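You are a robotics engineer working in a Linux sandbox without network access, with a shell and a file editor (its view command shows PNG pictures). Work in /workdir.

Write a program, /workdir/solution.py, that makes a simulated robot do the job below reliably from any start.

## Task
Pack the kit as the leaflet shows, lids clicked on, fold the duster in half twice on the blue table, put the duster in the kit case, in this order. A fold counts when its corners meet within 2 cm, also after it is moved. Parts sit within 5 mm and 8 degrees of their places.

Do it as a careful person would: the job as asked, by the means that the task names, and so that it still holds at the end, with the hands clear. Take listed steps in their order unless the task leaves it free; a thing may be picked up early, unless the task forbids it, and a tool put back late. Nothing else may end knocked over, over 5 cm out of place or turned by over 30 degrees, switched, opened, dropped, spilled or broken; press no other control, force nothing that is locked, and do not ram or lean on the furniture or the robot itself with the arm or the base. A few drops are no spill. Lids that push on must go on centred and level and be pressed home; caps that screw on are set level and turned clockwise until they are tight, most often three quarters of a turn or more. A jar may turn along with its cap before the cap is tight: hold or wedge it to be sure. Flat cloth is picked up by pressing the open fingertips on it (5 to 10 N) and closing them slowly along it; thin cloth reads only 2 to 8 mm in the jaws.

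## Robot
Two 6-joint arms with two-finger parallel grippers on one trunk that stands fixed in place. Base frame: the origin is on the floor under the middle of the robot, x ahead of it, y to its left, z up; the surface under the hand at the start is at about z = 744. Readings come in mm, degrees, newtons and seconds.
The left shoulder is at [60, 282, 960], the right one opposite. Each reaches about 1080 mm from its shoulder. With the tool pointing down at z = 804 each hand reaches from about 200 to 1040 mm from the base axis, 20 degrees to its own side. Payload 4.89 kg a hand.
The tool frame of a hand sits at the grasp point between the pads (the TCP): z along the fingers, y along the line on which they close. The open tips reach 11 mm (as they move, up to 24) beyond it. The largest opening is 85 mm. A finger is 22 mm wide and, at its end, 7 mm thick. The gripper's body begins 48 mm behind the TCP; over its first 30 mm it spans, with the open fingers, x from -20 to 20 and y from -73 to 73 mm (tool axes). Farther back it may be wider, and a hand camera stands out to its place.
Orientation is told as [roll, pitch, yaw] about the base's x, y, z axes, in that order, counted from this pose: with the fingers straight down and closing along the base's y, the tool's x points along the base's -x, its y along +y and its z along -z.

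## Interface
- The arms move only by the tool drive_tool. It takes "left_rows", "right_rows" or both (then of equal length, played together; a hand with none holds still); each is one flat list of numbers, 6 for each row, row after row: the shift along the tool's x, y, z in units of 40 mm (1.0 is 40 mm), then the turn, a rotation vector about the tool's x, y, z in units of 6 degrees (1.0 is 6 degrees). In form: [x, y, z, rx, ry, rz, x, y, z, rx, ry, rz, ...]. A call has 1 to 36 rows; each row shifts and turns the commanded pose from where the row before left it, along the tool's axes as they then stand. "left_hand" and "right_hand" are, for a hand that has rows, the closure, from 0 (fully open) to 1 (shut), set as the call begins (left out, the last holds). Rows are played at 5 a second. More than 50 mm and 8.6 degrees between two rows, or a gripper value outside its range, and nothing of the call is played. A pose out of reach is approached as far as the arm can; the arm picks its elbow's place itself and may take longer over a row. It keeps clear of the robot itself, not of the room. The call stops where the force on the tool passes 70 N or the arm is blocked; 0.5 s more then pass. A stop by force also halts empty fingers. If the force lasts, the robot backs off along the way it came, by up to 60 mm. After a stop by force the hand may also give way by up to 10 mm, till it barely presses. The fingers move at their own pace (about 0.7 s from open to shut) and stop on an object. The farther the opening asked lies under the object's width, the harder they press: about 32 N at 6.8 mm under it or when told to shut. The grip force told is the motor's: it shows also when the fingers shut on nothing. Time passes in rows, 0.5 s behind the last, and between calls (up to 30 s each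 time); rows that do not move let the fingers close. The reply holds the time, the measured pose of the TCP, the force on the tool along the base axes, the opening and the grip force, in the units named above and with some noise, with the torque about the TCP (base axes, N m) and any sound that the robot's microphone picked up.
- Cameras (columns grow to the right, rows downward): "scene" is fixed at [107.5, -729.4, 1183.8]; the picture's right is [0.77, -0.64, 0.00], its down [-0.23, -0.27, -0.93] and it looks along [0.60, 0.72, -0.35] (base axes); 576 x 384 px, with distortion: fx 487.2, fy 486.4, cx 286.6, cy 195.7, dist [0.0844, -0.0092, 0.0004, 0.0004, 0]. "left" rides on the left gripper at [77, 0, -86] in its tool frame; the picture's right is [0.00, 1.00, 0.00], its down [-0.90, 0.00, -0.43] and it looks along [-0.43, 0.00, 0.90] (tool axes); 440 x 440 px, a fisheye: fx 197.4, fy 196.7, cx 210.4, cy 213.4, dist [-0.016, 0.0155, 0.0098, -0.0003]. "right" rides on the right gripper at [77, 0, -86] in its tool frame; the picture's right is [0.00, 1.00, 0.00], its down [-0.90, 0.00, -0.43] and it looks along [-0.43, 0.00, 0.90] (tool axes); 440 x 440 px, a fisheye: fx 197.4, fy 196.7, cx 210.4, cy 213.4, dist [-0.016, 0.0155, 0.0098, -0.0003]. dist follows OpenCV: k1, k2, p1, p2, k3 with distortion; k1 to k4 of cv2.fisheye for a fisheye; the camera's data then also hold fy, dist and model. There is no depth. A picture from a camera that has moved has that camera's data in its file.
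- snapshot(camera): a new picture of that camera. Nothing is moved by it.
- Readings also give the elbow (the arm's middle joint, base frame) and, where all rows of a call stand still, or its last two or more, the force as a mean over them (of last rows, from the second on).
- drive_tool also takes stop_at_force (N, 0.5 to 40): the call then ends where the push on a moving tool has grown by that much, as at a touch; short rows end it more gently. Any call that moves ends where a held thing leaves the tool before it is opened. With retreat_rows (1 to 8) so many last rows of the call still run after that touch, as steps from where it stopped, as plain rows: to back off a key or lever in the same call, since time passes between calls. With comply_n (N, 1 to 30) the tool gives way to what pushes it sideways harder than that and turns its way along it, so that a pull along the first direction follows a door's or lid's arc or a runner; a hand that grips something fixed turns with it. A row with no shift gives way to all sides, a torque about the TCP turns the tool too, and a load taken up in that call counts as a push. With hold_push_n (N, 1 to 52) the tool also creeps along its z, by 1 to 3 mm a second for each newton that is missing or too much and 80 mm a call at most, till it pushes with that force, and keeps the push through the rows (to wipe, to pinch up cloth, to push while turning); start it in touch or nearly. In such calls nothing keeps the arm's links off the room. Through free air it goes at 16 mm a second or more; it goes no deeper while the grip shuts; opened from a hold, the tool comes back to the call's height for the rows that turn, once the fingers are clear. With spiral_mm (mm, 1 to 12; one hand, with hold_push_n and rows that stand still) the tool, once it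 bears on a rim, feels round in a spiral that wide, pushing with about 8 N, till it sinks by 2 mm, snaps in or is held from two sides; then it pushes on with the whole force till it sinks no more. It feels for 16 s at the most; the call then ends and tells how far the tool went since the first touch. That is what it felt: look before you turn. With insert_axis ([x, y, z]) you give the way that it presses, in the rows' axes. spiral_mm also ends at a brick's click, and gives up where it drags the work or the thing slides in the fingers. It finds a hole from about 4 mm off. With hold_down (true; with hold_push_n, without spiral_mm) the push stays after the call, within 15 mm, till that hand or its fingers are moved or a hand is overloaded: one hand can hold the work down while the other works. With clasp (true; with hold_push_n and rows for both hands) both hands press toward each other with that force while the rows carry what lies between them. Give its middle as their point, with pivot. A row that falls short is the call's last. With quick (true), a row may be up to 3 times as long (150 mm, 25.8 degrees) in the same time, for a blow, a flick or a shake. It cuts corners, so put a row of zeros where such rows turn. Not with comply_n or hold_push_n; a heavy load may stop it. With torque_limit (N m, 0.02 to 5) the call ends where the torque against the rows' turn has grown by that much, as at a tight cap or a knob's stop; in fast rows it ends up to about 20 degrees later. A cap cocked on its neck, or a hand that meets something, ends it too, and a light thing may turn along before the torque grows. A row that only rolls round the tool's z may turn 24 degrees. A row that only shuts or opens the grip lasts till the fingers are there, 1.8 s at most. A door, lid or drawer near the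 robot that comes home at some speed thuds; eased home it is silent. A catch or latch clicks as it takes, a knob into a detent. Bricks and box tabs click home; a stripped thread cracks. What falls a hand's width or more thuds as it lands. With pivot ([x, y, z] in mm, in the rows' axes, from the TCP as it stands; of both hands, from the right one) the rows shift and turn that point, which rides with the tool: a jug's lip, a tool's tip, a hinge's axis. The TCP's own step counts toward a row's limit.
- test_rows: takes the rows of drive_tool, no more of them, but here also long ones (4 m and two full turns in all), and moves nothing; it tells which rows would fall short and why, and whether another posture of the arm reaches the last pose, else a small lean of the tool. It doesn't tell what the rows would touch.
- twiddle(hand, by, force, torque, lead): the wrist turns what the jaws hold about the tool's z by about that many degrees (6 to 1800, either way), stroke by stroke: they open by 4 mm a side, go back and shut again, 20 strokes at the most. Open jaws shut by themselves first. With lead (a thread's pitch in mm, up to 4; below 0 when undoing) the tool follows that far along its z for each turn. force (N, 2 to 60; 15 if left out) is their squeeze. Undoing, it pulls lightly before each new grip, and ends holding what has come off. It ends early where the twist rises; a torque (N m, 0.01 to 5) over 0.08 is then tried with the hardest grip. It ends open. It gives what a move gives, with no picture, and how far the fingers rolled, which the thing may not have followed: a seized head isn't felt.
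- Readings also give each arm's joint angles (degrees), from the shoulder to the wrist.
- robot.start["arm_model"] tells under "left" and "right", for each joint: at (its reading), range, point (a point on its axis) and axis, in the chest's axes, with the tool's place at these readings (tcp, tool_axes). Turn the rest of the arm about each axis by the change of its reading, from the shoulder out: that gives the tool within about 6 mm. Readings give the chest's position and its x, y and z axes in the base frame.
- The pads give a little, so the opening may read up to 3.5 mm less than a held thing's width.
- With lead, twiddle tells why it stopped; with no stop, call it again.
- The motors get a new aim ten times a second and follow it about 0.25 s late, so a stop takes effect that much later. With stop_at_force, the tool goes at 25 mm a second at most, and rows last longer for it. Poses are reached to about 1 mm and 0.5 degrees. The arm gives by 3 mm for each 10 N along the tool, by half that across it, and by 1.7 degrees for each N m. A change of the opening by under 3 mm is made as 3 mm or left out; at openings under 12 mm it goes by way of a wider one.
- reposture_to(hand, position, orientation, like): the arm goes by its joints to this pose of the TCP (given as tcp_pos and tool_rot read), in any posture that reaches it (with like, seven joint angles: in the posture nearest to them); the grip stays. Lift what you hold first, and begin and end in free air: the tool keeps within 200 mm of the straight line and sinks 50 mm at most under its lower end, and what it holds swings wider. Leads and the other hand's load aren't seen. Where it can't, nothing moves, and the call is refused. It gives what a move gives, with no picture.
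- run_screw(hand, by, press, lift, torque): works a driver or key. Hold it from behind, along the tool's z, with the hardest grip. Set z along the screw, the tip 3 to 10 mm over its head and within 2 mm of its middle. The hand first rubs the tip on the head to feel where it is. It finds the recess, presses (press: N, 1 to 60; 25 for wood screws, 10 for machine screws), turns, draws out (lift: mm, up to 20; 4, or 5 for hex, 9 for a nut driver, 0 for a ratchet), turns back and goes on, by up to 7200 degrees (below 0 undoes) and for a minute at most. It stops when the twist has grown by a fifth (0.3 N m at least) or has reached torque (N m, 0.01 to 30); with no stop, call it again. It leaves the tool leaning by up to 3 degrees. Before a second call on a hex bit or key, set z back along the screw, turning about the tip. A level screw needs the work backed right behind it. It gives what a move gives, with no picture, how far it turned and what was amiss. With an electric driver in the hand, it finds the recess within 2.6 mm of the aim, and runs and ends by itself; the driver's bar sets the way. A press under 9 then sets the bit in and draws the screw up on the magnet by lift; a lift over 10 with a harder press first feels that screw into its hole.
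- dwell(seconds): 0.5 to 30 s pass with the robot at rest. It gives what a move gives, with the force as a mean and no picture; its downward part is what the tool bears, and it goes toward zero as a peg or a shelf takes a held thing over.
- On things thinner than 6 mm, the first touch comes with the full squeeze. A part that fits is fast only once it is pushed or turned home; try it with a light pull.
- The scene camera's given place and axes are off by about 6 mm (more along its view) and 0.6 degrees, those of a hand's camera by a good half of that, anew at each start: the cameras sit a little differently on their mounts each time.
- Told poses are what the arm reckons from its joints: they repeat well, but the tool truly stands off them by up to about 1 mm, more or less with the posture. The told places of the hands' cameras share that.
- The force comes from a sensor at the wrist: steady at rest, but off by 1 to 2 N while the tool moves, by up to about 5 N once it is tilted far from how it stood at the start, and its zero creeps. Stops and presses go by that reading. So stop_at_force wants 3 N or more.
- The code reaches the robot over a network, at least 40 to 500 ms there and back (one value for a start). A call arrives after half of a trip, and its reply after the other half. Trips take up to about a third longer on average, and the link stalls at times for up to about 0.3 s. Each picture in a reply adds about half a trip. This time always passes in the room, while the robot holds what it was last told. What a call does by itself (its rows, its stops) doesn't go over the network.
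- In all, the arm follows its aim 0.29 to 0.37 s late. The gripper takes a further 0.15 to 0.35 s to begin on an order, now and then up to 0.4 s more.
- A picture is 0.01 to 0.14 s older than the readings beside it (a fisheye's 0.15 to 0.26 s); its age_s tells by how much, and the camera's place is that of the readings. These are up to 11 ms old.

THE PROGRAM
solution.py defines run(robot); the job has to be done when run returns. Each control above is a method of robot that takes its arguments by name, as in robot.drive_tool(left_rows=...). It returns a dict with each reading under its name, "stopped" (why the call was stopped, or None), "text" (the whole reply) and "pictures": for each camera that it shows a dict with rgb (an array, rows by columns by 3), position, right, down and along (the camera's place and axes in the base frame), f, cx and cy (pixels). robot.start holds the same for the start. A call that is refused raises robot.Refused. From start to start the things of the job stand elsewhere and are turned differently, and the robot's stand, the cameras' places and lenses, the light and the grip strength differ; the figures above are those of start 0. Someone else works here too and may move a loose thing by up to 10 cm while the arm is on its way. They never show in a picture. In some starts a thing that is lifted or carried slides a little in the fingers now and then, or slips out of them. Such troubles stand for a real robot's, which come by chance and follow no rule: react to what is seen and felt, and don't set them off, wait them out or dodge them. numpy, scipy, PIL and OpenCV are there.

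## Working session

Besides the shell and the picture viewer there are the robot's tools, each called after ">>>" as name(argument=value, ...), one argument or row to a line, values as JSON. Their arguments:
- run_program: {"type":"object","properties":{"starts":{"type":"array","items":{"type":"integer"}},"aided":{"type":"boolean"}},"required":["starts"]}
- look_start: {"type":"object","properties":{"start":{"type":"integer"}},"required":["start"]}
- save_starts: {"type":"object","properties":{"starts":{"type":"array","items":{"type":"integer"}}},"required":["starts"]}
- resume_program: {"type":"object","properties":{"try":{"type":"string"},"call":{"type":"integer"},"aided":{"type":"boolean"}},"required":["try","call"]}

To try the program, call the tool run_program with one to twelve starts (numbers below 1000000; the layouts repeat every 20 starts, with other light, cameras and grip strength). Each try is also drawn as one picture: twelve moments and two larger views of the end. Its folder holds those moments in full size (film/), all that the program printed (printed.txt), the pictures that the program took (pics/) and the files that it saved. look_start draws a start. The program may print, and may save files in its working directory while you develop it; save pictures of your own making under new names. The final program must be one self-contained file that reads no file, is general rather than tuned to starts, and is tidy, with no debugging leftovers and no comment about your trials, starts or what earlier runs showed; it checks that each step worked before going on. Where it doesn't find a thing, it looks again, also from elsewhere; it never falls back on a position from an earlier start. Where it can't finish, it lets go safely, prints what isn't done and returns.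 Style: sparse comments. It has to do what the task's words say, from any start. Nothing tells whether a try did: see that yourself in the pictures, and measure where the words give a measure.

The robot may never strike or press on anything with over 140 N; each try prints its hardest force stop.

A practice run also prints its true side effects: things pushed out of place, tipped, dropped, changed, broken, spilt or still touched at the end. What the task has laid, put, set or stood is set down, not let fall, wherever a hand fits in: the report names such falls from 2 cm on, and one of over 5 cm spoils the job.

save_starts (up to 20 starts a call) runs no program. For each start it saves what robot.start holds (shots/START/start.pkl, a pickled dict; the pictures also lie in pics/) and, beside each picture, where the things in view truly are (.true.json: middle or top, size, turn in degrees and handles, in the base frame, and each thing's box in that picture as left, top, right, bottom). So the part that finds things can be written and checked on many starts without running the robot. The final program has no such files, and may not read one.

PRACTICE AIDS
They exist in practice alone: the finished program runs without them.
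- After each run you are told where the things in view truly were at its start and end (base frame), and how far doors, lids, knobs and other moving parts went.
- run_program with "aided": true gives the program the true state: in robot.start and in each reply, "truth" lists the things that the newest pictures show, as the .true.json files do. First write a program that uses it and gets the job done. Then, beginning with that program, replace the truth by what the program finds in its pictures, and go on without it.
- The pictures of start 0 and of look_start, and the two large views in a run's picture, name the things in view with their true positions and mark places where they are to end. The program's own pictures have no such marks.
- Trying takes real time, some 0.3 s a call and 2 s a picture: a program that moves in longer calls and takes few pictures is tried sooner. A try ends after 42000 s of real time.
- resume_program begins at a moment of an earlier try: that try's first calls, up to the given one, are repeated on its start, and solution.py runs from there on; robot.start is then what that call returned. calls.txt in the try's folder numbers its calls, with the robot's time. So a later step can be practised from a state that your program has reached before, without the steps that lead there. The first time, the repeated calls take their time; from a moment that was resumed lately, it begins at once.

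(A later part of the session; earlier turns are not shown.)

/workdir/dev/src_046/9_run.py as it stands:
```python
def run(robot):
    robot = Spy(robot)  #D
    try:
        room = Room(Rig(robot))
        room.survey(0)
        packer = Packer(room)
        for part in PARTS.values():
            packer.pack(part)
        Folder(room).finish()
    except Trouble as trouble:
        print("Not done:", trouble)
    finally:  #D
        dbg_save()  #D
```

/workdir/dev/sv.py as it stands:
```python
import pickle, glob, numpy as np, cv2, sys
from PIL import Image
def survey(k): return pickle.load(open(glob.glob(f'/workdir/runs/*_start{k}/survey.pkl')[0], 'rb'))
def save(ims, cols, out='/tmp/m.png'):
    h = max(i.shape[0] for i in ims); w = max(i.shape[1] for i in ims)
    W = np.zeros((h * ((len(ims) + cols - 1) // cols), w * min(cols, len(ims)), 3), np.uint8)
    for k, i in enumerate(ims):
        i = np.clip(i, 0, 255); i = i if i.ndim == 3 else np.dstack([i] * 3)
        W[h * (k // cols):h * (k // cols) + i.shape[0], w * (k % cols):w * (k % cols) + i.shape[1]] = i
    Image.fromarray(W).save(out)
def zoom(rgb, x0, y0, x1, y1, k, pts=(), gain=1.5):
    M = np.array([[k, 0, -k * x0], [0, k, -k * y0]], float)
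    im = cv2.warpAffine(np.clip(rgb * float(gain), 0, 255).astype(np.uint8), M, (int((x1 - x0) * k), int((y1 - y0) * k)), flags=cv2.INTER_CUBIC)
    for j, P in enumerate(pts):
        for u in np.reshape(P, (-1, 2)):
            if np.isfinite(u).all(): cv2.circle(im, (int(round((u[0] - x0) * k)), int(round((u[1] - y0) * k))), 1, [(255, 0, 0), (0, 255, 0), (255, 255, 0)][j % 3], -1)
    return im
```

```bash
cd /workdir && sed -n 420,620p dev/src/6_cloth.py; cat dev/src/8_dbg.py dev/src/9_run.py
```

```text
        self.middle, self.held_line = end - ahead * self.length / 4, None

    def middle_line(self, corners, side):
        """Where the fold that halves this side and the opposite one meets them."""
        mids = (corners + np.roll(corners, -1, 0))[[side, side + 2]] / 2
        middle, along = crease(corners, side)
        return middle + ((mids - middle) @ along)[:, None] * along

    def fold_once(self, corners, curls):
        """Folds the way round that leaves curled corners inside, and else with the least turning."""
        self.length, out = side_lengths(corners).mean(), unit(corners - corners.mean(0))
        curled = np.maximum(curls - 7, 0) @ out

        def cost(line):
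            left = unit(line[0] - line[1])
            return curled @ (2 * left_of(left) - SIDE[self.room.packer] * left) - 4 * left @ toward(self.across)

        lines = sorted((self.middle_line(corners, side)[::order] for side in (0, 1) for order in (1, -1)), key=cost)
        grips = (self.two_hand_grip(*(line + 14 * unit(line[::-1] - line))) for line in lines)
        self.fold(next(filter(None, grips), None), 0, self.place(190))

    def plan_overhang(self):
        """Where the packing hand has room at the table's edge: the place, the duster's skew and the hand's."""
        room, hand, options = self.room, self.room.packer, []
        for sideways, (skew, askew) in itertools.product(range(-60, 141, 20), ((28, 0), (10, 45))):
            corner = room.on_table(-OVERHANG, self.lane - SIDE[hand] * sideways)
            ahead = toward(bearing(room.inward) - SIDE[hand] * (45 - skew + askew))
            spare = min(elbow_room(hand, pose) for pose in self.way_under(self.bite(corner, ahead, askew), ahead))
            crowded = max(340 - distance(OTHER[hand], corner), 0)
            options.append((min(spare, 12) - askew / 4 - abs(sideways) / 50 - crowded, corner, SIDE[hand] * skew, askew))
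        return max(options, key=lambda o: o[0])[1:]

    def fold_twice(self, corners):
        """The packing hand takes the open edge, so that the four corners come to lie on its side."""
        room, side = self.room, SIDE[self.room.packer]
        near, far = sorted(self.middle_line(corners, side_lengths(corners)[:2].argmax()), key=lambda p: p @ room.inward)
        points = [near + 26 * unit(far - near), far + 14 * unit(near - far)]
        corner, skew, _ = self.plan_overhang()
        ahead = toward(bearing(room.inward) + skew)
        end = corner + ahead * (self.length / 2 + OVERHANG + 24) - side * left_of(ahead) * (self.length / 4 + 6)
        width, force = CREASE + (0, 4, 2, 7)[self.grips % 4], 11 if self.grips else 8
        self.grips += 1
        self.fold(self.two_hand_grip(*points[::side]), skew, end, width, force, thickness=3.7 - 0.14 * self.grips)

    def slide(self, corners, by):
        """Pushes the folded duster by its far side toward the table's edge."""
        room, rig, hand = self.room, self.rig, self.room.packer
        a, b = max(zip(corners, np.roll(corners, -1, 0)), key=lambda ends: sum(ends) @ room.inward)
        way = left_of(unit(b - a))
        xy = (a + b) / 2 - 21 * way
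        pose = vec(xy, room.z - tip_gain(85), wrap(bearing(way), heading(hand, xy), 180), 0, 0)
        rig.travel({hand: pose + vec(0, 0, 150, 0, 0, 0), OTHER[hand]: self.aside(OTHER[hand], xy)}, grip=85)
        rig.move({hand: self.touch(hand, pose) + vec(0, 0, 1, 0, 0, 0)})
        rig.shift([hand], vec(way * (16 - by / (way @ room.inward)), 0), step=4)
        rig.shift([hand], vec(-10 * way, 4))
        rig.rise([hand], room.z + 100)
        self.middle = corners.mean(0) + way * by / 2

    def bite(self, corner, ahead, askew):
        """Where the lower fingertip goes under the overhanging corner, clear of the table."""
        room = self.room
        tip = corner + 24 * ahead + SIDE[room.packer] * left_of(ahead) * askew / 4
        return tip - room.inward * max(room.table_coordinates(tip)[0] + 11 * abs(ahead @ left_of(room.inward)) + 5, 0)

    def way_under(self, tip, ahead):
        return [under(self.room.packer, tip - back * ahead, self.room.z + height, ahead, 76)
                for back, height in ((40, 90), (40, -26), (12, -26), (0, 4))]

    def clasp(self, tip, ahead):
        """Takes the four corners by their faces; the lower finger stays where it is while the other one closes."""
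        room, rig, hand = self.room, self.rig, self.room.packer
        way = self.way_under(tip, ahead)
        room.park(OTHER[hand])
        rig.move({hand: [way[0] + vec(60 * room.inward, 30, 0, 0, 0), way[0]]}, grip=76)
        rig.move({hand: way[1]}, step=15)
        rig.move({hand: way[2:]}, step=6)
        for width in (62, 49, 36, 24, 12, 0):
            rig.move({hand: under(hand, tip, room.z + 4, ahead, width)}, step=5, grip=width)
        rig.stay([hand], 1, grip=0)
        dbg("WIDTH", [rig.width(hand)]); dbg_hang(self, "clasped", 0)  #D
        if not self.holds(hand):
            raise Trouble("the fingers missed the duster")

    def way_into_tray(self, askew, hang):
        """Poses that lay the duster, held by a corner, square into the tray, and those that let go of it."""
        room, hand, options = self.room, self.room.packer, []
        tray, floor = room.in_case(TRAY), room.z + TRAY_FLOOR
        for turn, tilt in itertools.product((45, 135, 225, 315), (30, 20, 10)):
            ahead = toward(room.case[2] + turn)
            xy = tray - (hang - 8 - self.length / 2.83) * ahead
            way = np.array([under(hand, xy + along * ahead, floor + height, ahead, width, tilt * share, askew / 1.5)
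                            for along, height, width, share in (
                (hang + 5, hang + 5, 0, 0), (hang - 50, hang - 25, 0, 0.5), (50, 85, 0, 1), (15, 45, 0, 1), (4, 20, 0, 1),
                (4, 20, 14, 1), (4, 20, 28, 1), (4, 20, 40, 1), (-38, 75 - tilt, 40, 1))])
            way[:, 3] = wrap(way[:, 3], way[4, 3])
            options.append((min(self.gap_to_things(hand, way[4] + vec(0, 0, 15, 0, 0, 0)), 15) + tilt / 3
                            + min(min(elbow_room(hand, p), FULL_STRETCH - stretch_of(hand, p), 0,
                                      150 - abs(p[3] - heading(hand, p))) for p in way), way))
        return max(options, key=lambda o: o[0])[1]

    def stow(self, corners):
        """Carries the folded duster by its four corners, so that these stay together, and lays it in the tray."""
        room, rig, hand = self.room, self.rig, self.room.packer
        corner, askew = self.open_corner(corners), self.plan_overhang()[2]
        ahead = toward(bearing(corners.mean(0) - corner) - SIDE[hand] * askew)
        tip, hang = self.bite(corner, ahead, askew), self.length / 1.414 - 20
        dbg_plan("stow", {hand: vec(tip, 0, bearing(ahead) + 90)})  #D
        self.clasp(tip, ahead)
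        way = self.way_into_tray(askew, hang)
        top = hang + room.z + (PARTS["cap"].seat + CAP.height) * room.size + 25
        self.carry([{hand: under(hand, tip + along * unit(corners.mean(0) - corner), z, ahead, 0, tilt, askew * share)}
                    for along, z, tilt, share in ((8, room.z + 50, 32, 0), (30, room.z + 130, 10, 0.3),
                                                  (90, room.z + 210, 0, 0.6), (160, top, 0, 0.67))], step=20)
        dbg_hang(self, "up", hang)  #D
        self.carry([{hand: vec(way[0, :2], top, way[0, 3:])}], step=25, turn=6, rest=4)
        self.carry([{hand: pose} for pose in way[:5]], step=12)
        dbg_hang(self, "laid", hang)  #D
        for pose, width in zip(way[5:], (14, 28, 40, 40)):
            rig.move({hand: pose}, step=6, grip=width)
        rig.rise([hand], room.z + 170)
        room.check_case()
        self.middle = room.in_case(TRAY)

    def open_corner(self, corners):
        return corners[(corners @ (SIDE[self.room.packer] * left_of(self.room.inward) - self.room.inward)).argmax()]

    def shape(self, sheet, folds, leeway=0):
        """The duster's corners if it has the shape that so many folds give, else None."""
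        corners, shares = four_sides(sheet.outline)
        lengths = side_lengths(corners)
        dbg("SHAPE", folds, lengths, shares, cdist(corners, sheet.outline).min(1), np.sort(cv2.minAreaRect(sheet.outline.astype(np.float32))[1]), self.length)  #D
        if folds == 0:
            diagonals = norm(corners[:2] - corners[2:])
            fits = lengths.min() > 235 and np.ptp(lengths) < 12 and np.ptp(diagonals) < 18 and shares.min() > 0.7
        else:
            wanted = self.length * vec(1, 1, 3 - folds, 3 - folds) / 2
            excess = np.sort(cv2.minAreaRect(sheet.outline.astype(np.float32))[1]) - wanted[1:3]
            fits = abs(np.sort(lengths) - wanted).max() < 22 and shares.min() > 0.4 and excess.max() < leeway
        return corners if fits else None

    def put_down(self):
        """Lowers whatever the hands hold onto the table and lets go."""
        hands = [hand for hand in HANDS if self.holds(hand)]
        if len(hands) == 1:
            self.rig.rise([OTHER[hands[0]]], self.room.z + 200)
            self.rig.move({OTHER[hands[0]]: self.aside(OTHER[hands[0]], self.place(200))})
        if hands:
            self.rig.rise(hands, self.room.z + 330, step=30)
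            poses = {hand: self.rig.pose(hand) for hand in hands}
            self.go([self.moved(poses, self.place(200), height) for height in (400, 35)], step=30)
            self.middle, self.areas = self.place(200), []
        self.rig.stay(HANDS, 3, grip=50)
        self.rig.rise(HANDS, self.room.z + 150)

    def flatten(self, sheet, leeway):
        """Gives the duster's corners and their curls if it lies flat; else takes one step toward that."""
        corners = self.shape(sheet, 0)
        if corners is not None:
            short, raised = self.curls(corners)
            dbg_flat(self, corners, raised, short)  #D
            curls = np.maximum(short, raised)
            if curls.max() > 8 and not self.smoothed:
                self.smoothed = True
                return self.smooth(corners, curls > 8)
            if short.max() < 10 + leeway:
                return corners, curls
        stuck = not self.areas or len(self.areas) > 2 and max(self.areas[-2:] + [sheet.area]) < 52000
        self.areas, self.smoothed = [0] if stuck else self.areas + [sheet.area], False
        return self.draw_out(sheet) if stuck else self.spread(sheet)

    def finish(self):
        """Looks before each step, and begins anew where the duster is not as the last step should have left it."""
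        room, folds, leeway = self.room, 0, 20
        for step in range(STEPS):
            try:
                sheet = self.look(180 if folds else 240)
                corners, leeway = self.shape(sheet, folds, leeway) if folds else None, 20
                if corners is None:
                    folds = 0
                    flat = self.flatten(sheet, step / 6)
                    if flat:
                        self.fold_once(*flat)
                        folds, self.areas, self.grips = 1, [], 0
                elif folds == 1:
                    self.fold_twice(corners)
                    folds, leeway = 2, 11 + step / 10
                    room.check_case()
                elif room.gap_to_case(sheet.outline).max() < 8:
                    return
                elif room.table_coordinates(self.open_corner(corners))[0] > 7 - OVERHANG:
                    self.slide(corners, room.table_coordinates(self.open_corner(corners))[0] + OVERHANG)
                else:
                    self.stow(corners)
            except Trouble as trouble:
                dbg("TROUBLE", "duster", trouble)  #D
                self.put_down()
        raise Trouble("the duster is not folded and in the case")
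import pickle, time
np.set_printoptions(precision=2, suppress=True, linewidth=260)
NAMES = {'black jar': 'black cream jar', 'brown jar': 'brown cream jar', 'black lid': 'black jar lid', 'brown lid': 'brown jar lid', 'brush': 'suede brush', 'bottle': 'cleaner bottle', 'cap': 'bottle cap'}
TRUTH, SHOTS = {}, []
RNG = np.random.default_rng()
INJECT = {}
def dbg(*a):
    with open("log.txt", "a") as f: print(*[round(float(x), 2) if isinstance(x, (float, np.floating)) else x for x in a], file=f)
class Spy:
    def __init__(s, robot):
        s.robot, s.start, s.Refused, s.last = robot, robot.start, robot.Refused, robot.start; s.note(robot.start)
        if all(h in (robot.start.get('pictures') or {}) for h in HANDS):
            for h in HANDS: s.shot(h, robot.start)
        else: s.start = s.last = robot.dwell(seconds=0.5)
    def note(s, r):
        for t in r.get('truth') or []: TRUTH[t['name'] + ('_top' if 'top' in t else '')] = t
    def shot(s, h, r):
        SHOTS.append(dict(hand=h, pic=r['pictures'][h], now={k: v for k, v in s.last.items() if k not in ('pictures', 'text', 'truth')}, T=dict(TRUTH), tag=''))
    def snapshot(s, camera):
        r = s.robot.snapshot(camera=camera); s.note(r); s.shot(camera, r); dbg('  #%d' % (len(SHOTS) - 1), camera); return r
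    def __getattr__(s, name):
        def call(**k):
            import sys
            if INJECT and sys._getframe(3).f_code.co_name == 'carry' and sys._getframe(4).f_code.co_name == 'put':
                part = sys._getframe(3).f_locals['part']; rows = k['right_rows']; n = len(rows) // 6
                if n < 36 and n > 3 and INJECT.pop(part.name, 0):
                    cut = 6 * max(1, n - 4 - int(RNG.integers(0, 12))); w = s.last['right_gripper_width']
                    s.robot.drive_tool(right_rows=rows[:cut]); s.robot.drive_tool(right_rows=rows[cut:cut + 18], right_hand=1 - (w + 6) / 85)
                    r = s.last = s.robot.drive_tool(right_rows=[0, 0, -.5, 0, 0, 0] * 3, right_hand=1 - (w - 9) / 85); r['stopped'] = 'injected'; return r
            r = s.last = getattr(s.robot, name)(**k); s.note(r)
            hs = [h for h in HANDS if h + '_rows' in k] or HANDS
            extra = [l[:110] for l in r['text'].split('\n') if not l.startswith(('left_', 'right_', 'chest', 'time', 'truth')) and 'joints allow' not in l]
            dbg('    %.1f' % r['time'], *['%s=%.2f' % (a[:9], b) for a, b in k.items() if 'rows' not in a], *['%s %s %s F%s w%.1f' % (h[0], r[h + '_tcp_pos'], r[h + '_tool_rot'], r[h + '_force'], r[h + '_gripper_width']) for h in hs], *extra)
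            return r
        return call
def tag(name, **k): SHOTS and SHOTS[-1].update(tag=name, **k)
def dbg_save():
    pickle.dump(SHOTS, open('shots.pkl', 'wb'))
def state(room): return dict(z=room.z, size=room.size, case=room.case, errors={h: c.error.copy() for h, c in room.rig.cameras.items()}, tints={h: c.tint for h, c in room.rig.cameras.items()}, packed=list(room.packed), front=room.front, inward=room.inward, depth=room.depth, length=room.length)
def dbg_parts(room, views):
    tag('survey', room=state(room))
    if not TRUTH: return
    c, t = TRUTH['kit case'], TRUTH['blue table_top']; n = toward(wrap(t['yaw'], 0, 90))
    dbg('SURVEY dz', room.z - t['top'][2], 'case', room.case[:2] - c['centre'][:2], wrap(room.case[2] - c['yaw']), 'ds', 100 * room.size - c['size'][0] / 2.48, 'front', room.table_coordinates(vec(t['top'][:2]) - n * t['size'][1] / 2), bearing(room.inward) - bearing(n), room.depth, room.length,
        'parts', [int(norm(room.spots[n].xy - TRUTH[m]['centre'][:2])) if n in room.spots else None for n, m in NAMES.items() if n not in room.packed])
def dbg_lost(room, part, options):
    tag('lost', part=part.name, room=state(room))
    if not TRUTH: return
    t = TRUTH[NAMES[part.name]]
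    dbg('LOST', part.name, 'true tilt', t['tilt'], 'foot', t['foot_top_z'][0] - room.z, 'casegap', room.gap_to_case(vec(t['centre'])), [(int(norm(s.xy - t['centre'][:2])), s.tilt, int(s.floor), round(float(c), 2)) for s, c in sorted(options, key=lambda o: -o[1])[:4]])
def dbg_pick(room, hand, part, place, score, share, within):
    tag('pick' if within > 10 else 'near', part=part.name, room=state(room))
    if TRUTH: dbg('PICK' if within > 10 else 'NEAR', hand, part.name, (place[:2] - TRUTH[NAMES[part.name]]['centre'][:2]) @ room.rig.tool(hand)[1][:2, :2], score, share)
def dbg_put(room, hand, part, goal, foot):
    tag('put', part=part.name, room=state(room))
    if not TRUTH: return
    p, R = room.rig.tool(hand); t = TRUTH[NAMES[part.name]]
    dbg('HELD', part.name, (t['centre'] - p) @ R - UP * (foot - part.shape.height * room.size / 2), t.get('tilt'))
def dbg_done(room, part):
    tag('done', part=part.name, room=state(room))
    if not TRUTH: return
    t = TRUTH[NAMES[part.name]]
    dbg('DONE', part.name, t['centre'] - vec(room.in_case(part.along, ROW), room.z + (part.seat + part.shape.height / 2) * room.size), t.get('tilt'))
TOPS = []
def true_corners(room):
    if 'duster' not in TRUTH: return None
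    C = np.array(TRUTH['duster']['own_corners']); return np.c_[room.table_coordinates(C), C[:, 2] - room.z]
def spreads(C): D = cdist(C, C); return ' '.join('%d%d:%d' % (i, j, D[i, j]) for i in range(4) for j in range(i))
def dbg_sheet(f, view, sheet, whole):
    room = f.room; tag('sheet', room=state(room), middle=f.middle, held_line=f.held_line, lane=f.lane)
    c = sheet.middle if sheet else f.middle; G = grid(c - 230, c + 230, 1)[::-1, ::-1]
    im = np.clip(pixels(view.rgb, view.project(at_height(G, room.z + 2))) * 1.2, 0, 255).astype(np.uint8).copy()
    px = lambda q: (int(round(c[1] + 230 - q[1])), int(round(c[0] + 230 - q[0])))
    for q in (sheet.outline[::3] if sheet else []): cv2.circle(im, px(q), 0, (0, 0, 0), -1)
    if TRUTH:
        for i, q in enumerate(TRUTH['duster']['own_corners']): cv2.circle(im, px(q), 4, (255, 0, 0), 1); cv2.putText(im, str(i), (px(q)[0] + 6, px(q)[1]), 0, .6, (255, 0, 0), 2)
        C = true_corners(room); dbg('SHEET', len(TOPS), whole, int(sheet.area) if sheet else 0, C.round().astype(int).tolist(), spreads(C), TRUTH['duster']['lies_open'])
    TOPS.append((im, px)); cv2.imwrite('top%02d.png' % (len(TOPS) - 1), im[..., ::-1])
def dbg_flat(f, corners, raised, missing):
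    if not TRUTH: return dbg('FLAT', raised, missing)
    C = np.array(TRUTH['duster']['own_corners']); C = C[cdist(corners, C[:, :2]).argmin(1)]
    dbg('FLAT', raised.round(), missing.round(), 'z', (C[:, 2] - f.room.z).round(), 'off', norm(C[:, :2] - corners).round())
def dbg_plan(name, poses):
    im, px = TOPS[-1]; dbg('PLAN', name, *poses.values(), gap_between_arms(poses) if len(poses) > 1 else '')
    for h, p in poses.items(): e = left_of(toward(p[3])) * 18; cv2.line(im, px(p[:2] - e), px(p[:2] + e), (0, 0, 255) if h == 'left' else (255, 0, 255), 3)
    cv2.putText(im, name, (5, 450), 0, .9, (255, 255, 255), 2); cv2.imwrite('top%02d.png' % (len(TOPS) - 1), im[..., ::-1])
def dbg_hang(f, name, value):
    if not TRUTH: return dbg('HANG', name, value)
    f.rig.robot.snapshot(camera='right'); tag('hang'); C = true_corners(f.room)
    dbg('HANG', name, value, 'tip', f.rig.pose('right')[2] - f.room.z, C.round().astype(int).tolist(), spreads(C))
def resume_room(robot, run):
    import os
    k = int(os.getcwd().split('start')[-1]); SH = pickle.load(open('/workdir/runs/%03d_start%d/shots.pkl' % (run, k), 'rb'))
    st = [s['room'] for s in SH if 'room' in s][-1]; rig = Rig(robot); room = Room.__new__(Room); room.rig, room.packer = rig, 'right'
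    for h in HANDS: rig.cameras[h].error, rig.cameras[h].tint = st['errors'][h].copy(), st['tints'][h]
    room.__dict__.update(st); vs = []; T = dict(TRUTH); TRUTH.clear()
    for s in SH[2:8]: rig.now = s['now']; vs.append(rig.view(s['hand'], s['pic']))
    room.find_parts(vs); rig.now = robot.start; TRUTH.update(T); return room
def surveyed(rig):
    room = Room(rig)
    for attempt in range(3):
        try:
            room.survey(attempt)
            return room
        except Trouble as trouble:
            reason = trouble
            dbg("TROUBLE", "survey", trouble)  #D
    raise reason


def give_up(rig):
    """Lowers what a hand still holds till it rests, lets go of it and takes the hands up."""
    for hand in HANDS:
        with contextlib.suppress(Trouble):
            if rig.width(hand) > 0.6 and rig.now[hand + "_finger_force"] > 8:
                rig.shift([hand], -400 * UP, step=5, stop_at_force=4)
                rig.stay([hand], 2, grip=rig.width(hand) + 15)
            rig.shift([hand], 100 * UP, step=20)


def run(robot):
    robot = Spy(robot)  #D
    rig, to_do = Rig(robot), [*PARTS, "duster"]
    try:
        room = surveyed(rig)
        packer = Packer(room)
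        for part in PARTS.values():
            packer.pack(part)
            to_do.remove(part.name)
        Folder(room).finish()
        for hand in HANDS:
            room.park(hand)
        print("Done: the kit is packed and the folded duster lies in the case.")
    except Trouble as trouble:
        give_up(rig)
        print(f"Not done: {', '.join(to_do)} ({trouble}).")
    finally:  #D
        dbg_save()  #D
```

```bash
cd /workdir && cat dev/src/1_base.py dev/src/3_motion.py; cat dev/build.py dev/cs.py dev/ex2.sh
```

```text
"""Packs the cleaning kit, folds the duster twice and lays it in the case. Units: mm, degrees, N."""
import contextlib
import itertools
from collections import namedtuple

import cv2
import numpy as np
from scipy import ndimage
from scipy.optimize import linear_sum_assignment
from scipy.spatial.distance import cdist
from scipy.spatial.transform import Rotation

HANDS = ("left", "right")
SIDE = {"left": 1, "right": -1}
OTHER = {"left": "right", "right": "left"}
UP = np.array([0.0, 0.0, 1.0])
TIP = 24.6  # shut fingertips beyond the TCP
FULL_STRETCH = 811


class Trouble(Exception):
    """A step did not work."""


class Slip(Trouble):
    """What a hand held has left it."""


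def vec(*parts):
    return np.concatenate([np.ravel(p) for p in parts]).astype(float)


def norm(v):
    return np.linalg.norm(v, axis=-1)


def unit(v):
    return v / (norm(v)[..., None] + 1e-12)


def toward(angle):
    a = np.radians(angle)
    return np.stack([np.cos(a), np.sin(a)], -1)


def bearing(v):
    return np.degrees(np.arctan2(v[..., 1], v[..., 0]))


def left_of(v):
    return np.stack([-v[..., 1], v[..., 0]], -1)


def wrap(angle, around=0.0, period=360.0):
    return (angle - around + period / 2) % period - period / 2 + around


def at_height(xy, z):
    return np.concatenate([xy, np.broadcast_to(z, np.shape(xy)[:-1])[..., None]], -1)


def ramp(v, zero, one):
    return np.clip((v - zero) / (one - zero), 0, 1)


def spin(*rotvec):
    return Rotation.from_rotvec(vec(*rotvec), degrees=True).as_matrix()


def grid(low, high, step):
    axes = [np.arange(a, b + step / 2, step, dtype=float) for a, b in zip(low, high)]
    return np.stack(np.meshgrid(*axes, indexing="ij"), -1)


def largest(mask):
    labels, count = ndimage.label(mask)
    return labels == 1 + np.bincount(labels.ravel())[1:].argmax() if count else mask


class Shape:
    """A convex solid: a point or rectangle (half sizes), widened by a profile of (radius, height)."""

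    def __init__(self, profile, half=(0, 0), kind="part"):
        around = toward(np.arange(3.75, 360, 7.5))
        self.points = np.vstack([at_height(np.sign(around) * half + around * r, z) for r, z in profile])
        self.half, self.height = self.points.max(0)[:2], self.points[:, 2].max()
        self.round, self.kind = not any(half), kind

    def cloud(self, size, yaw=0, tilt=0):
        """Its points when it rests with its middle over the origin, tipped about its y by tilt."""
        points = (self.points - UP * self.height / 2) @ (spin(0, 0, yaw) @ spin(0, tilt, 0)).T * size
        return points - UP * points[:, 2].min()


# The kit at unit size; its true size is measured on the case.
DECK, WELL_FLOOR, TRAY_FLOOR, ROW = 22.3, 9.8, 4.0, 91.8
TRAY, TRAY_HALF = vec(0, -43), vec(120, 90)
CASE = Shape([(7, 0), (8.6, DECK)], (116, 128.5), "case")
JAR = Shape([(20.5, 0), (21.7, 1.5), (22.1, 28), (20.5, 36.7)])
LID = Shape([(23.5, 0), (23.5, 9.5), (22.5, 11)])
BRUSH = Shape([(1, 0), (3, 16), (3, 28.5), (1.5, 30.5)], (10.9, 32.2))
BOTTLE = Shape([(15, 0), (16.5, 1.5), (16.5, 58), (8, 75), (3.6, 86.5)])
CAP = Shape([(11.5, 0), (11.4, 20.8)])
JAR_WELL = Shape([(23.1, 0)], kind="hole")
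BOTTLE_WELL = Shape([(17.55, 0)], kind="hole")
SLOT = Shape([(2, 0)], (12.8, 34.2), "hole")

# along: place in the row; seat: height of its foot when packed; hold: fingertips above its foot
Part = namedtuple("Part", "name shape colour along seat hold well on")
PARTS = {p.name: p for p in (
    Part("black jar", JAR, "black", 30.4, WELL_FLOOR, 17, JAR_WELL, None),
    Part("brown jar", JAR, "brown", -36.2, WELL_FLOOR, 17, JAR_WELL, None),
    Part("black lid", LID, "black", 30.4, 39.5, 2.2, None, "black jar"),
    Part("brown lid", LID, "brown", -36.2, 39.5, 2.2, None, "brown jar"),
    Part("brush", BRUSH, "wood", 94.0, WELL_FLOOR, 18, SLOT, None),
    Part("bottle", BOTTLE, "bottle", -96.3, WELL_FLOOR, 30, BOTTLE_WELL, None),
    Part("cap", CAP, "white", -96.3, 80.0, 5, None, "bottle"))}
# A pose is x, y, z of the shut fingertips, the yaw, and the fingers' lean toward x and y.
def frame(pose):
    axes = spin(pose[5], -pose[4], 0) @ spin(0, 0, pose[3]) @ np.diag([-1.0, 1.0, -1.0])
    return pose[:3] - axes[:, 2] * TIP, axes


def pose_of(tip, axes, near_yaw):
    lean = unit(axes[:2, 2]) * np.degrees(np.arccos(min(1, -axes[2, 2])))
    return vec(tip, wrap(bearing(-spin(-lean[1], lean[0], 0) @ axes[:, 0]), near_yaw), lean)


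def tip_gain(width):
    """How far the fingertips advance while they close from this width."""
    return TIP - 11 - 57 * (np.sqrt(1 - (width / 114 - 0.1045) ** 2) - 0.768)


def shoulder(hand):
    return vec(60, 420 * SIDE[hand], 960)


def heading(hand, xy):
    """The direction of the arm's plane with the wrist over this point."""
    way = xy[:2] - shoulder(hand)[:2]
    return bearing(way) + SIDE[hand] * np.degrees(np.arcsin(min(1, 134 / norm(way))))


def distance(hand, xy):
    return norm(xy[..., :2] - shoulder(hand)[:2])


def wrist_joints(hand, tcp, axes):
    """The wrist's two joints and the forearm's end."""
    wrist = tcp - axes[:, 2] * 242
    across = vec(left_of(toward(heading(hand, wrist))), 0)
    inner = wrist - 100 * unit(np.cross(axes[:, 2], across))
    return wrist, inner, inner + SIDE[hand] * 134 * across


def stretch_of(hand, pose):
    """The distance that upper arm and forearm have to span."""
    return norm(wrist_joints(hand, *frame(pose))[2] - shoulder(hand))


def arm_balls(hand, pose):
    """Hand, camera and forearm as balls: x, y, z and radius."""
    tcp, axes = frame(pose)
    joints = wrist_joints(hand, tcp, axes)
    span = joints[2] - shoulder(hand)
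    elbow = joints[2] - span / 2 + UP * np.sqrt(max(408 ** 2 - span @ span / 4, 0))
    hand_balls = np.array([(0, 12, 8, 14), (0, -12, 8, 14), (0, 28, -38, 22), (0, -28, -38, 22), (0, 35, -78, 32),
                           (0, -35, -78, 32), (80, 0, -92, 28), (0, 0, -130, 42), (0, 0, -185, 45)])
    return np.vstack([np.c_[tcp + hand_balls[:, :3] @ axes.T, hand_balls[:, 3]], at_height(np.array(joints), 60),
                      at_height(np.linspace(joints[2], elbow, 7), 50)])


def elbow_room(hand, pose):
    """The room to spare from the trunk, the arm's own base and the other shoulder; below 0 there is too little."""
    centres, radii = np.hsplit(arm_balls(hand, pose), [3])
    gaps = [norm(np.maximum(abs(centres - (60, 0, 700)) - (100, 520, 97), 0)) - 15,
            norm(centres - (150, -315 * SIDE[hand], 960)) - 70, distance(hand, centres[:11]) - 112]
    return min(stretch_of(hand, pose) - 195, *[(gap - radii[:len(gap), 0]).min() for gap in gaps])


def gap_between_arms(poses):
    a, b = (arm_balls(hand, within_reach(hand, pose)) for hand, pose in poses.items())
    return (cdist(a[:, :3], b[:, :3]) - a[:, 3:] - b[:, 3]).min()


def within_reach(hand, pose):
    """The pose, leaning outward as far as the arm needs it to."""
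    pose = vec(pose)
    for _ in range(6):
        missing = stretch_of(hand, pose) - FULL_STRETCH
        if missing < 0.1:
            break
        pose[4:] += toward(heading(hand, pose)) * min(missing / 5, 8)
    return pose


def hand_boxes(width):
    """The gripper and its camera as boxes in the tool's frame."""
    half, end = width / 2, TIP - tip_gain(width)
    return [(vec(-11, half - 1, -15), vec(11, half + 9, end)), (vec(-11, -half - 9, -15), vec(11, 1 - half, end)),
            (vec(-14, half - 2, -30), vec(14, half + 24, end - 12)),
            (vec(-14, -half - 24, -30), vec(14, 2 - half, end - 12)), (vec(-45, -80, -100), vec(25, 80, -24))]


class Rig:
    """The two hands and their cameras."""

    def __init__(self, robot):
        self.robot, self.now = robot, robot.start
        self.cameras = {hand: Camera() for hand in HANDS}
        self.opened = True

    def tool(self, hand):
        turn = Rotation.from_euler("xyz", self.now[hand + "_tool_rot"], degrees=True).as_matrix()
        return vec(self.now[hand + "_tcp_pos"]), turn @ np.diag([-1.0, 1.0, -1.0])

    def pose(self, hand):
        tcp, axes = self.tool(hand)
        return pose_of(tcp + axes[:, 2] * TIP, axes, heading(hand, tcp - axes[:, 2] * 242))

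    def width(self, hand):
        return self.now[hand + "_gripper_width"]

    def force(self, hand):
        return vec(self.now.get(hand + "_mean force", self.now[hand + "_force"]))

    def view(self, hand, picture=None, held=()):
        picture = picture or self.robot.snapshot(camera=hand)["pictures"][hand]
        return View(picture, self.cameras[hand], self.tool(hand), hand_boxes(self.width(hand)) + list(held))

    def play(self, rows, grip=None, **options):
        """Plays the rows; tells whether a touch that was asked for ended them."""
        if grip is not None:
            self.opened = all(grip > max(self.width(hand) - 2, 0) for hand in rows)
            options.update({hand + "_hand": float(np.clip(1 - grip / 85, 0, 1)) for hand in rows})
        for first in range(0, len(next(iter(rows.values()))), 36):
            part = {hand + "_rows": np.ravel(r[first:first + 36]).tolist() for hand, r in rows.items()}
            try:
                self.now = self.robot.drive_tool(**part, **options)
            except self.robot.Refused as refusal:
                raise Trouble(refusal) from refusal
            if self.now["stopped"]:
                if "as was asked" not in self.now["text"] and "spiral_mm" not in options:
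                    raise (Slip if "left the tool" in self.now["stopped"] else Trouble)(self.now["stopped"])
                return True
        return False

    def stay(self, hands, count, **options):
        self.play({hand: np.zeros((count, 6)) for hand in hands}, **options)

    def move(self, ways, step=45, turn=8, rest=0, **options):
        """Moves each hand through its poses, the hands in step with each other."""
        ways = {hand: np.vstack([self.pose(hand), way]) for hand, way in ways.items()}
        legs = np.diff(np.array(list(ways.values())), axis=1)
        counts = np.ceil(np.maximum(norm(legs[..., :3]) / step, norm(legs[..., 3:]) / turn).max(0) + 1e-6)
        for slower in (1, 1.3, 2, 4):
            times = vec(0, *[i + np.arange(1, n + 1) / n for i, n in enumerate(np.ceil(counts * slower))])
            rows = {}
            for hand, way in ways.items():
                poses = np.array([np.interp(times, range(len(way)), column) for column in way.T]).T
                frames = [frame(poses[0])] + [frame(within_reach(hand, p)) for p in poses[1:]]
                frames += frames[-1:] * rest
                rows[hand] = np.array([vec((q - p) @ a / 40, Rotation.from_matrix(a.T @ b).as_rotvec(degrees=True) / 6)
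                                       for (p, a), (q, b) in zip(frames, frames[1:])])
            if all(norm(r[:, :3]).max() < 1.24 and norm(r[:, 3:]).max() < 1.42 for r in rows.values()):
                break
        try:
            touched = self.play(rows, **options)
        except Slip:
            if not self.opened:
                raise
            return self.move({hand: way[-1] for hand, way in ways.items()}, step, turn, rest, **options)
        if not touched and any(norm(self.pose(hand)[:3] - way[-1, :3]) > 30 for hand, way in ways.items()):
            raise Trouble("a hand did not get where it was sent")
        return touched

    def travel(self, ways, **options):
        """Moves the empty hands together or, if the arms are in each other's way, in turn."""
        for hands in (HANDS, ["right"], ["left"]):
            try:
                self.move({hand: ways[hand] for hand in hands}, **options)
                if hands == HANDS:
                    return
            except Trouble:
                continue
        self.move(ways, **options)

    def shift(self, hands, by, **options):
        return self.move({hand: self.pose(hand) + vec(by, 0, 0, 0) for hand in hands}, **options)

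    def rise(self, hands, z, **options):
        """Straight up to at least this height."""
        poses = {hand: self.pose(hand) for hand in hands}
        self.move({hand: vec(p[:2], max(p[2], z), p[3:]) for hand, p in poses.items()}, **options)
"""build.py [final] [out]: joins src/*.py; lines ending in #D and files named *dbg* are dropped in the final build"""
import glob, sys, re
final = 'final' in sys.argv
out = []
for f in sorted(glob.glob('/workdir/dev/src/*.py')):
    if final and 'dbg' in f: continue
    if 'exp' in sys.argv and '9_run' in f: f = '/workdir/dev/exp.py'
    t = ''.join(l for l in open(f) if not (final and l.rstrip().endswith('#D')))
    out.append(t.strip('\n'))
text = '\n\n\n'.join(out) + '\n'
compile(text, 'solution.py', 'exec')
open('/workdir/solution.py', 'w').write(text)
print(len(text.split('\n')), 'lines')
"""cs.py RUN [starts]: compact cloth story"""
import sys,glob,re
run=int(sys.argv[1]); ks=sys.argv[2:] or sorted((d.split('start')[-1] for d in glob.glob(f'/workdir/runs/{run:03d}_start*')),key=int)
nums=lambda l:[[round(float(x)) for x in g.replace(',',' ').split()] for g in re.findall(r'\[([^\[\]]*?)\]',l)]
for k in ks:
    out=[]; fol=False
    for l in open(f'/workdir/runs/{run:03d}_start{k}/log.txt'):
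        w=l.split()
        if not w: continue
        d=sorted(int(x) for x in re.findall(r'\d\d:(\d+)',l)); gap=d and (d[-1] if d[-1]<100 else d[1])
        if w[0]=='SHEET': out.append('|%s'%w[1]+(' <%s>'%gap if fol else ' %d'%(int(w[3])/860)))
        elif w[0]=='PLAN': out.append(w[1][:2]); fol=w[1] in('fold','stow')
        elif w[0]=='WIDTH' and fol: out.append('w'+re.search(r'\[(.*?)\]',l)[1].replace(' ',''))
        elif w[0]=='FLAT': out.append('F('+' '.join(a+str(max(n)) for a,n in zip('rmzo',nums(l)))+')')
        elif w[0]=='HANG': out.append('s%d'%float(w[2]) if w[1]=='span' else w[1][0]+'%s'%gap)
        elif w[0]=='TROUBLE': out.append('!!'+' '.join(w[2:])[:50]+'!!')
    print(k,*out)
for d in $(ls -d /workdir/runs/* | tail -${1:-1}); do grep -E "^(SHEET [1-9]|TRY|FLAT|HANG|WIDTH|TROUBLE)|out of reach|stopped" $d/log.txt | grep -v "as was" | sed 's/\[array.*//; s/  */ /g; s/, /,/g' | cut -c1-${2:-200}; done
```

```bash
cd /workdir && python3 dev/cs.py 57; cat dev/tops.py; cat dev/peek.py; cat dev/callat.py; cat dev/exp055.py; ls runs | tail -14
```

```text
86 !!jar stopped in row 12 (right hand): the held thing!! !!stopped in row 5 (right hand): the held thing left!! !!the bottle does not go in!! |0 24 dr |1 49 sp s144 |2 68 sp s162 |3 76 sp s261 |4 100 F(r3 m3 z3 o2) fo w2.4,2.4 h11 |5 <6> fo w3.1,4.5 h20 |6 <7> |7 <13> st w4.9 c13 u13 l15 |8 <11>
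87 |0 24 dr |1 51 sp s-111 |2 78 sp s259 |3 100 F(r8 m4 z8 o4) |4 100 F(r8 m4 z8 o4) fo w2.3,2.9 h14 |5 <8> fo w3.2,2.0 !!the fingers missed the duster, or a layer of it!! |6 <11> fo w3.2,3.5 h49 |7 <28> dr |8 28 sp s107 |9 29 sp s-103 |10 29 dr |11 36 sp s244 |12 61 sp s-254 |13 66 sp s206 |14 100 F(r22 m13 z16 o27) |15 100 F(r22 m13 z16 o28) sp s254 |16 100 F(r24 m15 z16 o28) |17 100 F(r23 m15 z16 o25) sp s259 |18 100 F(r17 m14 z15 o25) |19 101 F(r22 m11 z20 o18) fo w2.3,2.3 h28 |20 <7> fo w3.5,2.0 !!the fingers missed the duster, or a layer of it!! |21 <15> fo w3.2,3.2 !!the fingers missed the duster, or a layer of it!!
88 !!the brush has been moved!! |0 24 dr |1 54 sp s127 |2 49 sp s248 |3 91 sp s223 |4 88 sp s238 |5 85 sp s-219 |6 95 sp s259 |7 101 F(r22 m5 z18 o5) |8 101 F(r19 m4 z16 o4) fo w2.6,2.6 h5 |9 <3> fo w2.9,2.6 !!the fingers missed the duster, or a layer of it!! |10 <10> fo w4.5,2.9 !!the fingers missed the duster, or a layer of it!! |11 <10> fo w3.2,3.2 !!the fingers missed the duster, or a layer of it!! |12 <5> fo w3.2,4.5 h45 |13 <58> dr |14 36 sp s122 |15 59 sp s-199 |16 96 F(r27 m29 z22 o71) |17 98 F(r22 m19 z19 o42) sp s260 |18 100 F(r8 m5 z10 o3) fo w2.6,2.6 h15 |19 <3> fo w4.5,2.6 !!the fingers missed the duster, or a layer of it!! |20 <15> fo w4.5,3.5 h42 |21 <25>
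89 !!the bottle does not go in!! !!stopped in row 17 (right hand): the held thing lef!! |0 29 dr |1 50 sp s120 |2 55 sp s-170 |3 89 sp s261 |4 98 sp s-259 |5 100 F(r9 m3 z8 o4) |6 100 F(r8 m3 z8 o4) fo w2.4,2.4 h20 |7 <5> fo w3.1,3.6 h17 |8 <13> |9 <15> st w4.3 c16 u15 l15 |10 <11>
90 !!jar stopped in row 9 (right hand): the held thing !! !!jar the brown jar is not where it was!! |0 25 dr |1 45 sp s117 |2 53 sp s-196 |3 96 F(r17 m24 z14 o58) |4 97 F(r18 m33 z13 o69) sp s259 |5 100 F(r9 m3 z8 o2) |6 101 F(r8 m2 z8 o3) fo w2.0,2.3 h31 |7 <2> fo w4.0,2.3 !!the fingers missed the duster, or a layer of it!! |8 <2> fo w3.2,2.9 !!the fingers missed the duster, or a layer of it!! |9 <17> fo w4.0,2.9 !!the fingers missed the duster, or a layer of it!! |10 <20> fo w2.9,3.2 h30 |11 <33> |12 <32> st w4.4 c34 u7 l96 |13 <9> dr |14 21 sp s114 |15 32 sp s-253 |16 60 sp s253 |17 95 sp s-257 |18 98 sp s-259 |19 99 F(r18 m8 z6 o11) |20 99 sp s-254 |21 99 F(r20 m14 z7 o25)
91 |0 31 dr |1 53 sp s253 |2 77 sp s-262 |3 100 F(r3 m3 z3 o2) fo w2.4,2.4 h17 |4 <5> fo w3.6,1.9 !!the fingers missed the duster, or a layer of it!! |5 <10> fo w3.6,3.1 !!the fingers missed the duster, or a layer of it!! |6 <23> fo w3.1,4.0 h31 |7 <15> |8 <16> st w4.3 c14 u14 l12 |9 <13>
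92 !!stopped in row 17 (right hand): the held thing lef!! !!the cap is not where it was!! |0 23 dr |1 48 sp s-206 |2 76 sp s257 |3 99 F(r5 m7 z3 o5) fo w2.5,2.8 h26 |4 <6> fo w3.5,4.0 h19 |5 <12> |6 <12> st w4.0 c15 u14 l12 |7 <7>
94 !!jar stopped in row 7 (right hand): the held thing !! |0 21 dr |1 46 sp s239 |2 100 F(r29 m8 z22 o10) |3 101 F(r19 m3 z15 o4) fo w2.3,2.3 h18 |4 <10> fo w2.3,2.3 !!the fingers missed the duster, or a layer of it!! |5 <11> fo w2.3,2.9 !!the fingers missed the duster, or a layer of it!! |6 <15> fo w3.6,5.2 h55 |7 <63> dr |8 46 sp s-252 |9 45 sp s92 |10 49 dr |11 51 sp s-260 |12 62 sp s224 |13 79 sp s245 |14 82 sp s206 |15 98 F(r27 m17 z23 o18) |16 100 F(r28 m11 z22 o14) fo w2.9,2.3 h33 |17 <7> fo w2.9,2.1 !!the fingers missed the duster, or a layer of it!! |18 <11> fo w4.4,2.3 !!the fingers missed the duster, or a layer of it!! |19 <20> fo w3.1,8.1 h40 |20 <30> dr |21 23 sp s113
96 !!stopped in row 10 (right hand): the held thing lef!! |0 29 dr |1 33 sp s259 |2 49 sp s-139 |3 74 sp s254 |4 99 F(r3 m6 z3 o3) fo w2.4,2.4 h7 |5 <6> fo w3.2,2.0 !!the fingers missed the duster, or a layer of it!! |6 <27> fo w3.6,2.8 !!the fingers missed the duster, or a layer of it!! |7 <46> fo w3.2,2.4 !!the fingers missed the duster, or a layer of it!! |8 <41> fo w2.8,3.2 h27 |9 <47> dr |10 45 sp s-257 |11 96 sp s254 |12 95 sp s-249 |13 99 F(r4 m6 z3 o3) fo w2.4,2.4 h8 |14 <5> fo w1.6,2.0 !!the fingers missed the duster, or a layer of it!! |15 <6> fo w3.2,3.2 !!the fingers missed the duster, or a layer of it!! |16 <5> dr |17 47 sp s124 |18 56 sp s-241 |19 97 F(r6 m34 z4 o64) |20 97 F(r9 m37 z4 o74) sp s254 |21 99 F(r6 m5 z4 o2) fo w2.8,2.4 h13
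102 |0 23 dr |1 58 sp s129 |2 62 sp s228 |3 89 sp s246 |4 100 F(r5 m6 z3 o4) fo w2.5,2.8 h8 |5 <4> fo w3.9,2.5 !!the fingers missed the duster, or a layer of it!! |6 <9> fo w3.1,3.9 h33 |7 <16> |8 <17> st w4.8 c17 u16 l18 |9 <19>
103 !!lid the brown lid is not where it was!! |0 26 dr |1 54 sp s253 |2 80 sp s257 |3 89 sp s233 |4 97 sp s257 |5 101 F(r1 m5 z1 o4) fo w3.0,2.2 h6 |6 <3> fo w4.1,4.4 h14 |7 <17> |8 <17> st w5.2 c19 u18 l11 |9 <8>
121 !!jar the brown jar is not where it was!! |0 27 dr |1 46 sp s131 |2 59 sp s151 |3 71 sp s261 |4 100 F(r0 m5 z3 o3) fo w2.0,2.3 h24 |5 <13> fo w3.3,5.6 h18 |6 <11> |7 <11> |8 <12> |9 <12> |10 <13> |11 <13> |12 <13> st w4.0 c9 u9 l14 |13 <16>
"""tops.py RUN [starts] [-s scale] : one row of top views per start"""
import sys,glob,cv2,numpy as np
from sv import save
a=sys.argv[1:]; sc=0.42; cols=10; last=None
for o in ('-s','-c','-l'):
    if o in a:
        i=a.index(o); v=float(a[i+1]); del a[i:i+2]
        if o=='-s': sc=v
        elif o=='-c': cols=int(v)
        else: last=int(v)
run=int(a[0]); ks=a[1:] or sorted((d.split('start')[-1] for d in glob.glob(f'/workdir/runs/{run:03d}_start*')),key=int)
ims=[]
for k in ks:
    fs=sorted(glob.glob(f'/workdir/runs/{run:03d}_start{k}/top*.png'))
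    for f in fs[-(last or 0):]:
        im=cv2.resize(cv2.imread(f)[...,::-1],None,fx=sc,fy=sc,interpolation=cv2.INTER_AREA); cv2.putText(im,k+'/'+f[-6:-4],(2,12),0,.45,(255,255,255)); ims.append(im)
    while fs and len(ims)%cols and not last: ims.append(0*im)
save(ims,cols)
"""peek.py RUN [tags] : pictures with these tags"""
import sys,glob,pickle,cv2
from sv import save
SH=pickle.load(open(glob.glob('/workdir/runs/%03d_*/shots.pkl'%int(sys.argv[1]))[0],'rb')); tags=sys.argv[2:] or ['peek']; ims=[]
for t in tags:
  for s in SH:
    if s['tag']==t:
        im=s['pic']['rgb']; im=(cv2.resize(im[40:330,60:380],None,fx=1.2,fy=1.2) if t=='peek' else cv2.resize(im[20:419],(384,348))).copy(); cv2.putText(im,s.get('label',''),(2,14),0,.5,(255,0,0)); ims.append(im)
save(ims,5)
"""callat.py RUN K pattern: number of the call before each matching log line"""
import sys,re
d='/workdir/runs/%03d_start%s/'%(int(sys.argv[1]),sys.argv[2]); n=0
for l in open(d+'log.txt'):
    if re.match(r'    \d|  #',l): n+=1
    elif re.search(sys.argv[3],l): print(n,l[:70].strip())
def job():
    L = open('/workdir/dev/queue.txt').read().strip().split('\n'); open('/workdir/dev/queue.txt', 'w').write('\n'.join(L[1:] or L)); dbg('TRY', L[0]); return eval('dict(%s)' % L[0])
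class F(Folder):
    def pinch(self, poses, width, slowly=False):
        for J in self.J['tries']:
            width = J.get('w', 38); self.rig.stay(HANDS, 1, grip=width)
            got = self.pinch1(poses, width, J)
            if J is self.J['tries'][-1]: break
            self.unpinch(poses, J.get('open', width), force=J.get('uf', 4)); dbg_hang(self, 'unpinched', 0)
        if not self.J.get('lay'): raise Trouble('end')
        return got
    def unpinch(self, poses, width, force):
        rig, hands = self.rig, list(poses)
        force = self.press(poses, 0, force)
        for opening in np.linspace(0, width, 5)[1:]:
            rig.stay(hands, 2, grip=opening, hold_push_n=force)
        rig.shift(hands, 30 * UP, step=10)
    def pinch1(self, poses, width, J):
        rig = self.rig
        for hands in J.get('order', [HANDS]):
            w = J.get('w2', width) if hands[0] == 'right' else width
            if w != width: rig.stay(hands, 1, grip=w)
            force = self.press({h: poses[h] for h in hands}, w, J.get('force', 7))
            for opening in range(w - 5, 12, -6): rig.stay(hands, 2, grip=opening, hold_push_n=force)
            rig.stay(hands, 5, grip=0, hold_push_n=force)
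            rig.shift(hands, UP * J.get('lift', 14), step=7); dbg_hang(self, 'pinched', 0)
        dbg("WIDTH", [rig.width(hand) for hand in HANDS])
        return {hand: rig.pose(hand) for hand in HANDS}
    def fold_twice(self, corners):
        room, side = self.room, SIDE[self.room.packer]
        near, far = sorted(self.middle_line(corners, side_lengths(corners)[:2].argmax()), key=lambda p: p @ room.inward)
        points = [near + self.J.get('inset', 26) * unit(far - near), far + 14 * unit(near - far)]
        corner, skew, _ = self.plan_overhang()
        ahead = toward(bearing(room.inward) + skew)
        end = corner + ahead * (self.length / 2 + OVERHANG + 24) - side * left_of(ahead) * (self.length / 4 + 6)
        self.fold(self.two_hand_grip(*points[::side]), skew, end)
def run(robot):
    robot = Spy(robot)
    try:
        room = resume_room(robot, 46); f = F(room); rig = room.rig; f.J = job(); f.middle = f.place(117); f.length = 294
        f.fold_twice(f.shape(f.look(180), 1)); f.shape(f.look(180), 2)
    except Trouble as t:
        dbg('TROUBLE', t)
    finally:
        dbg_save()
055_start72
056_start101
057_start102
057_start103
057_start121
057_start86
057_start87
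057_start88
057_start89
057_start90
057_start91
057_start92
057_start94
057_start96
```

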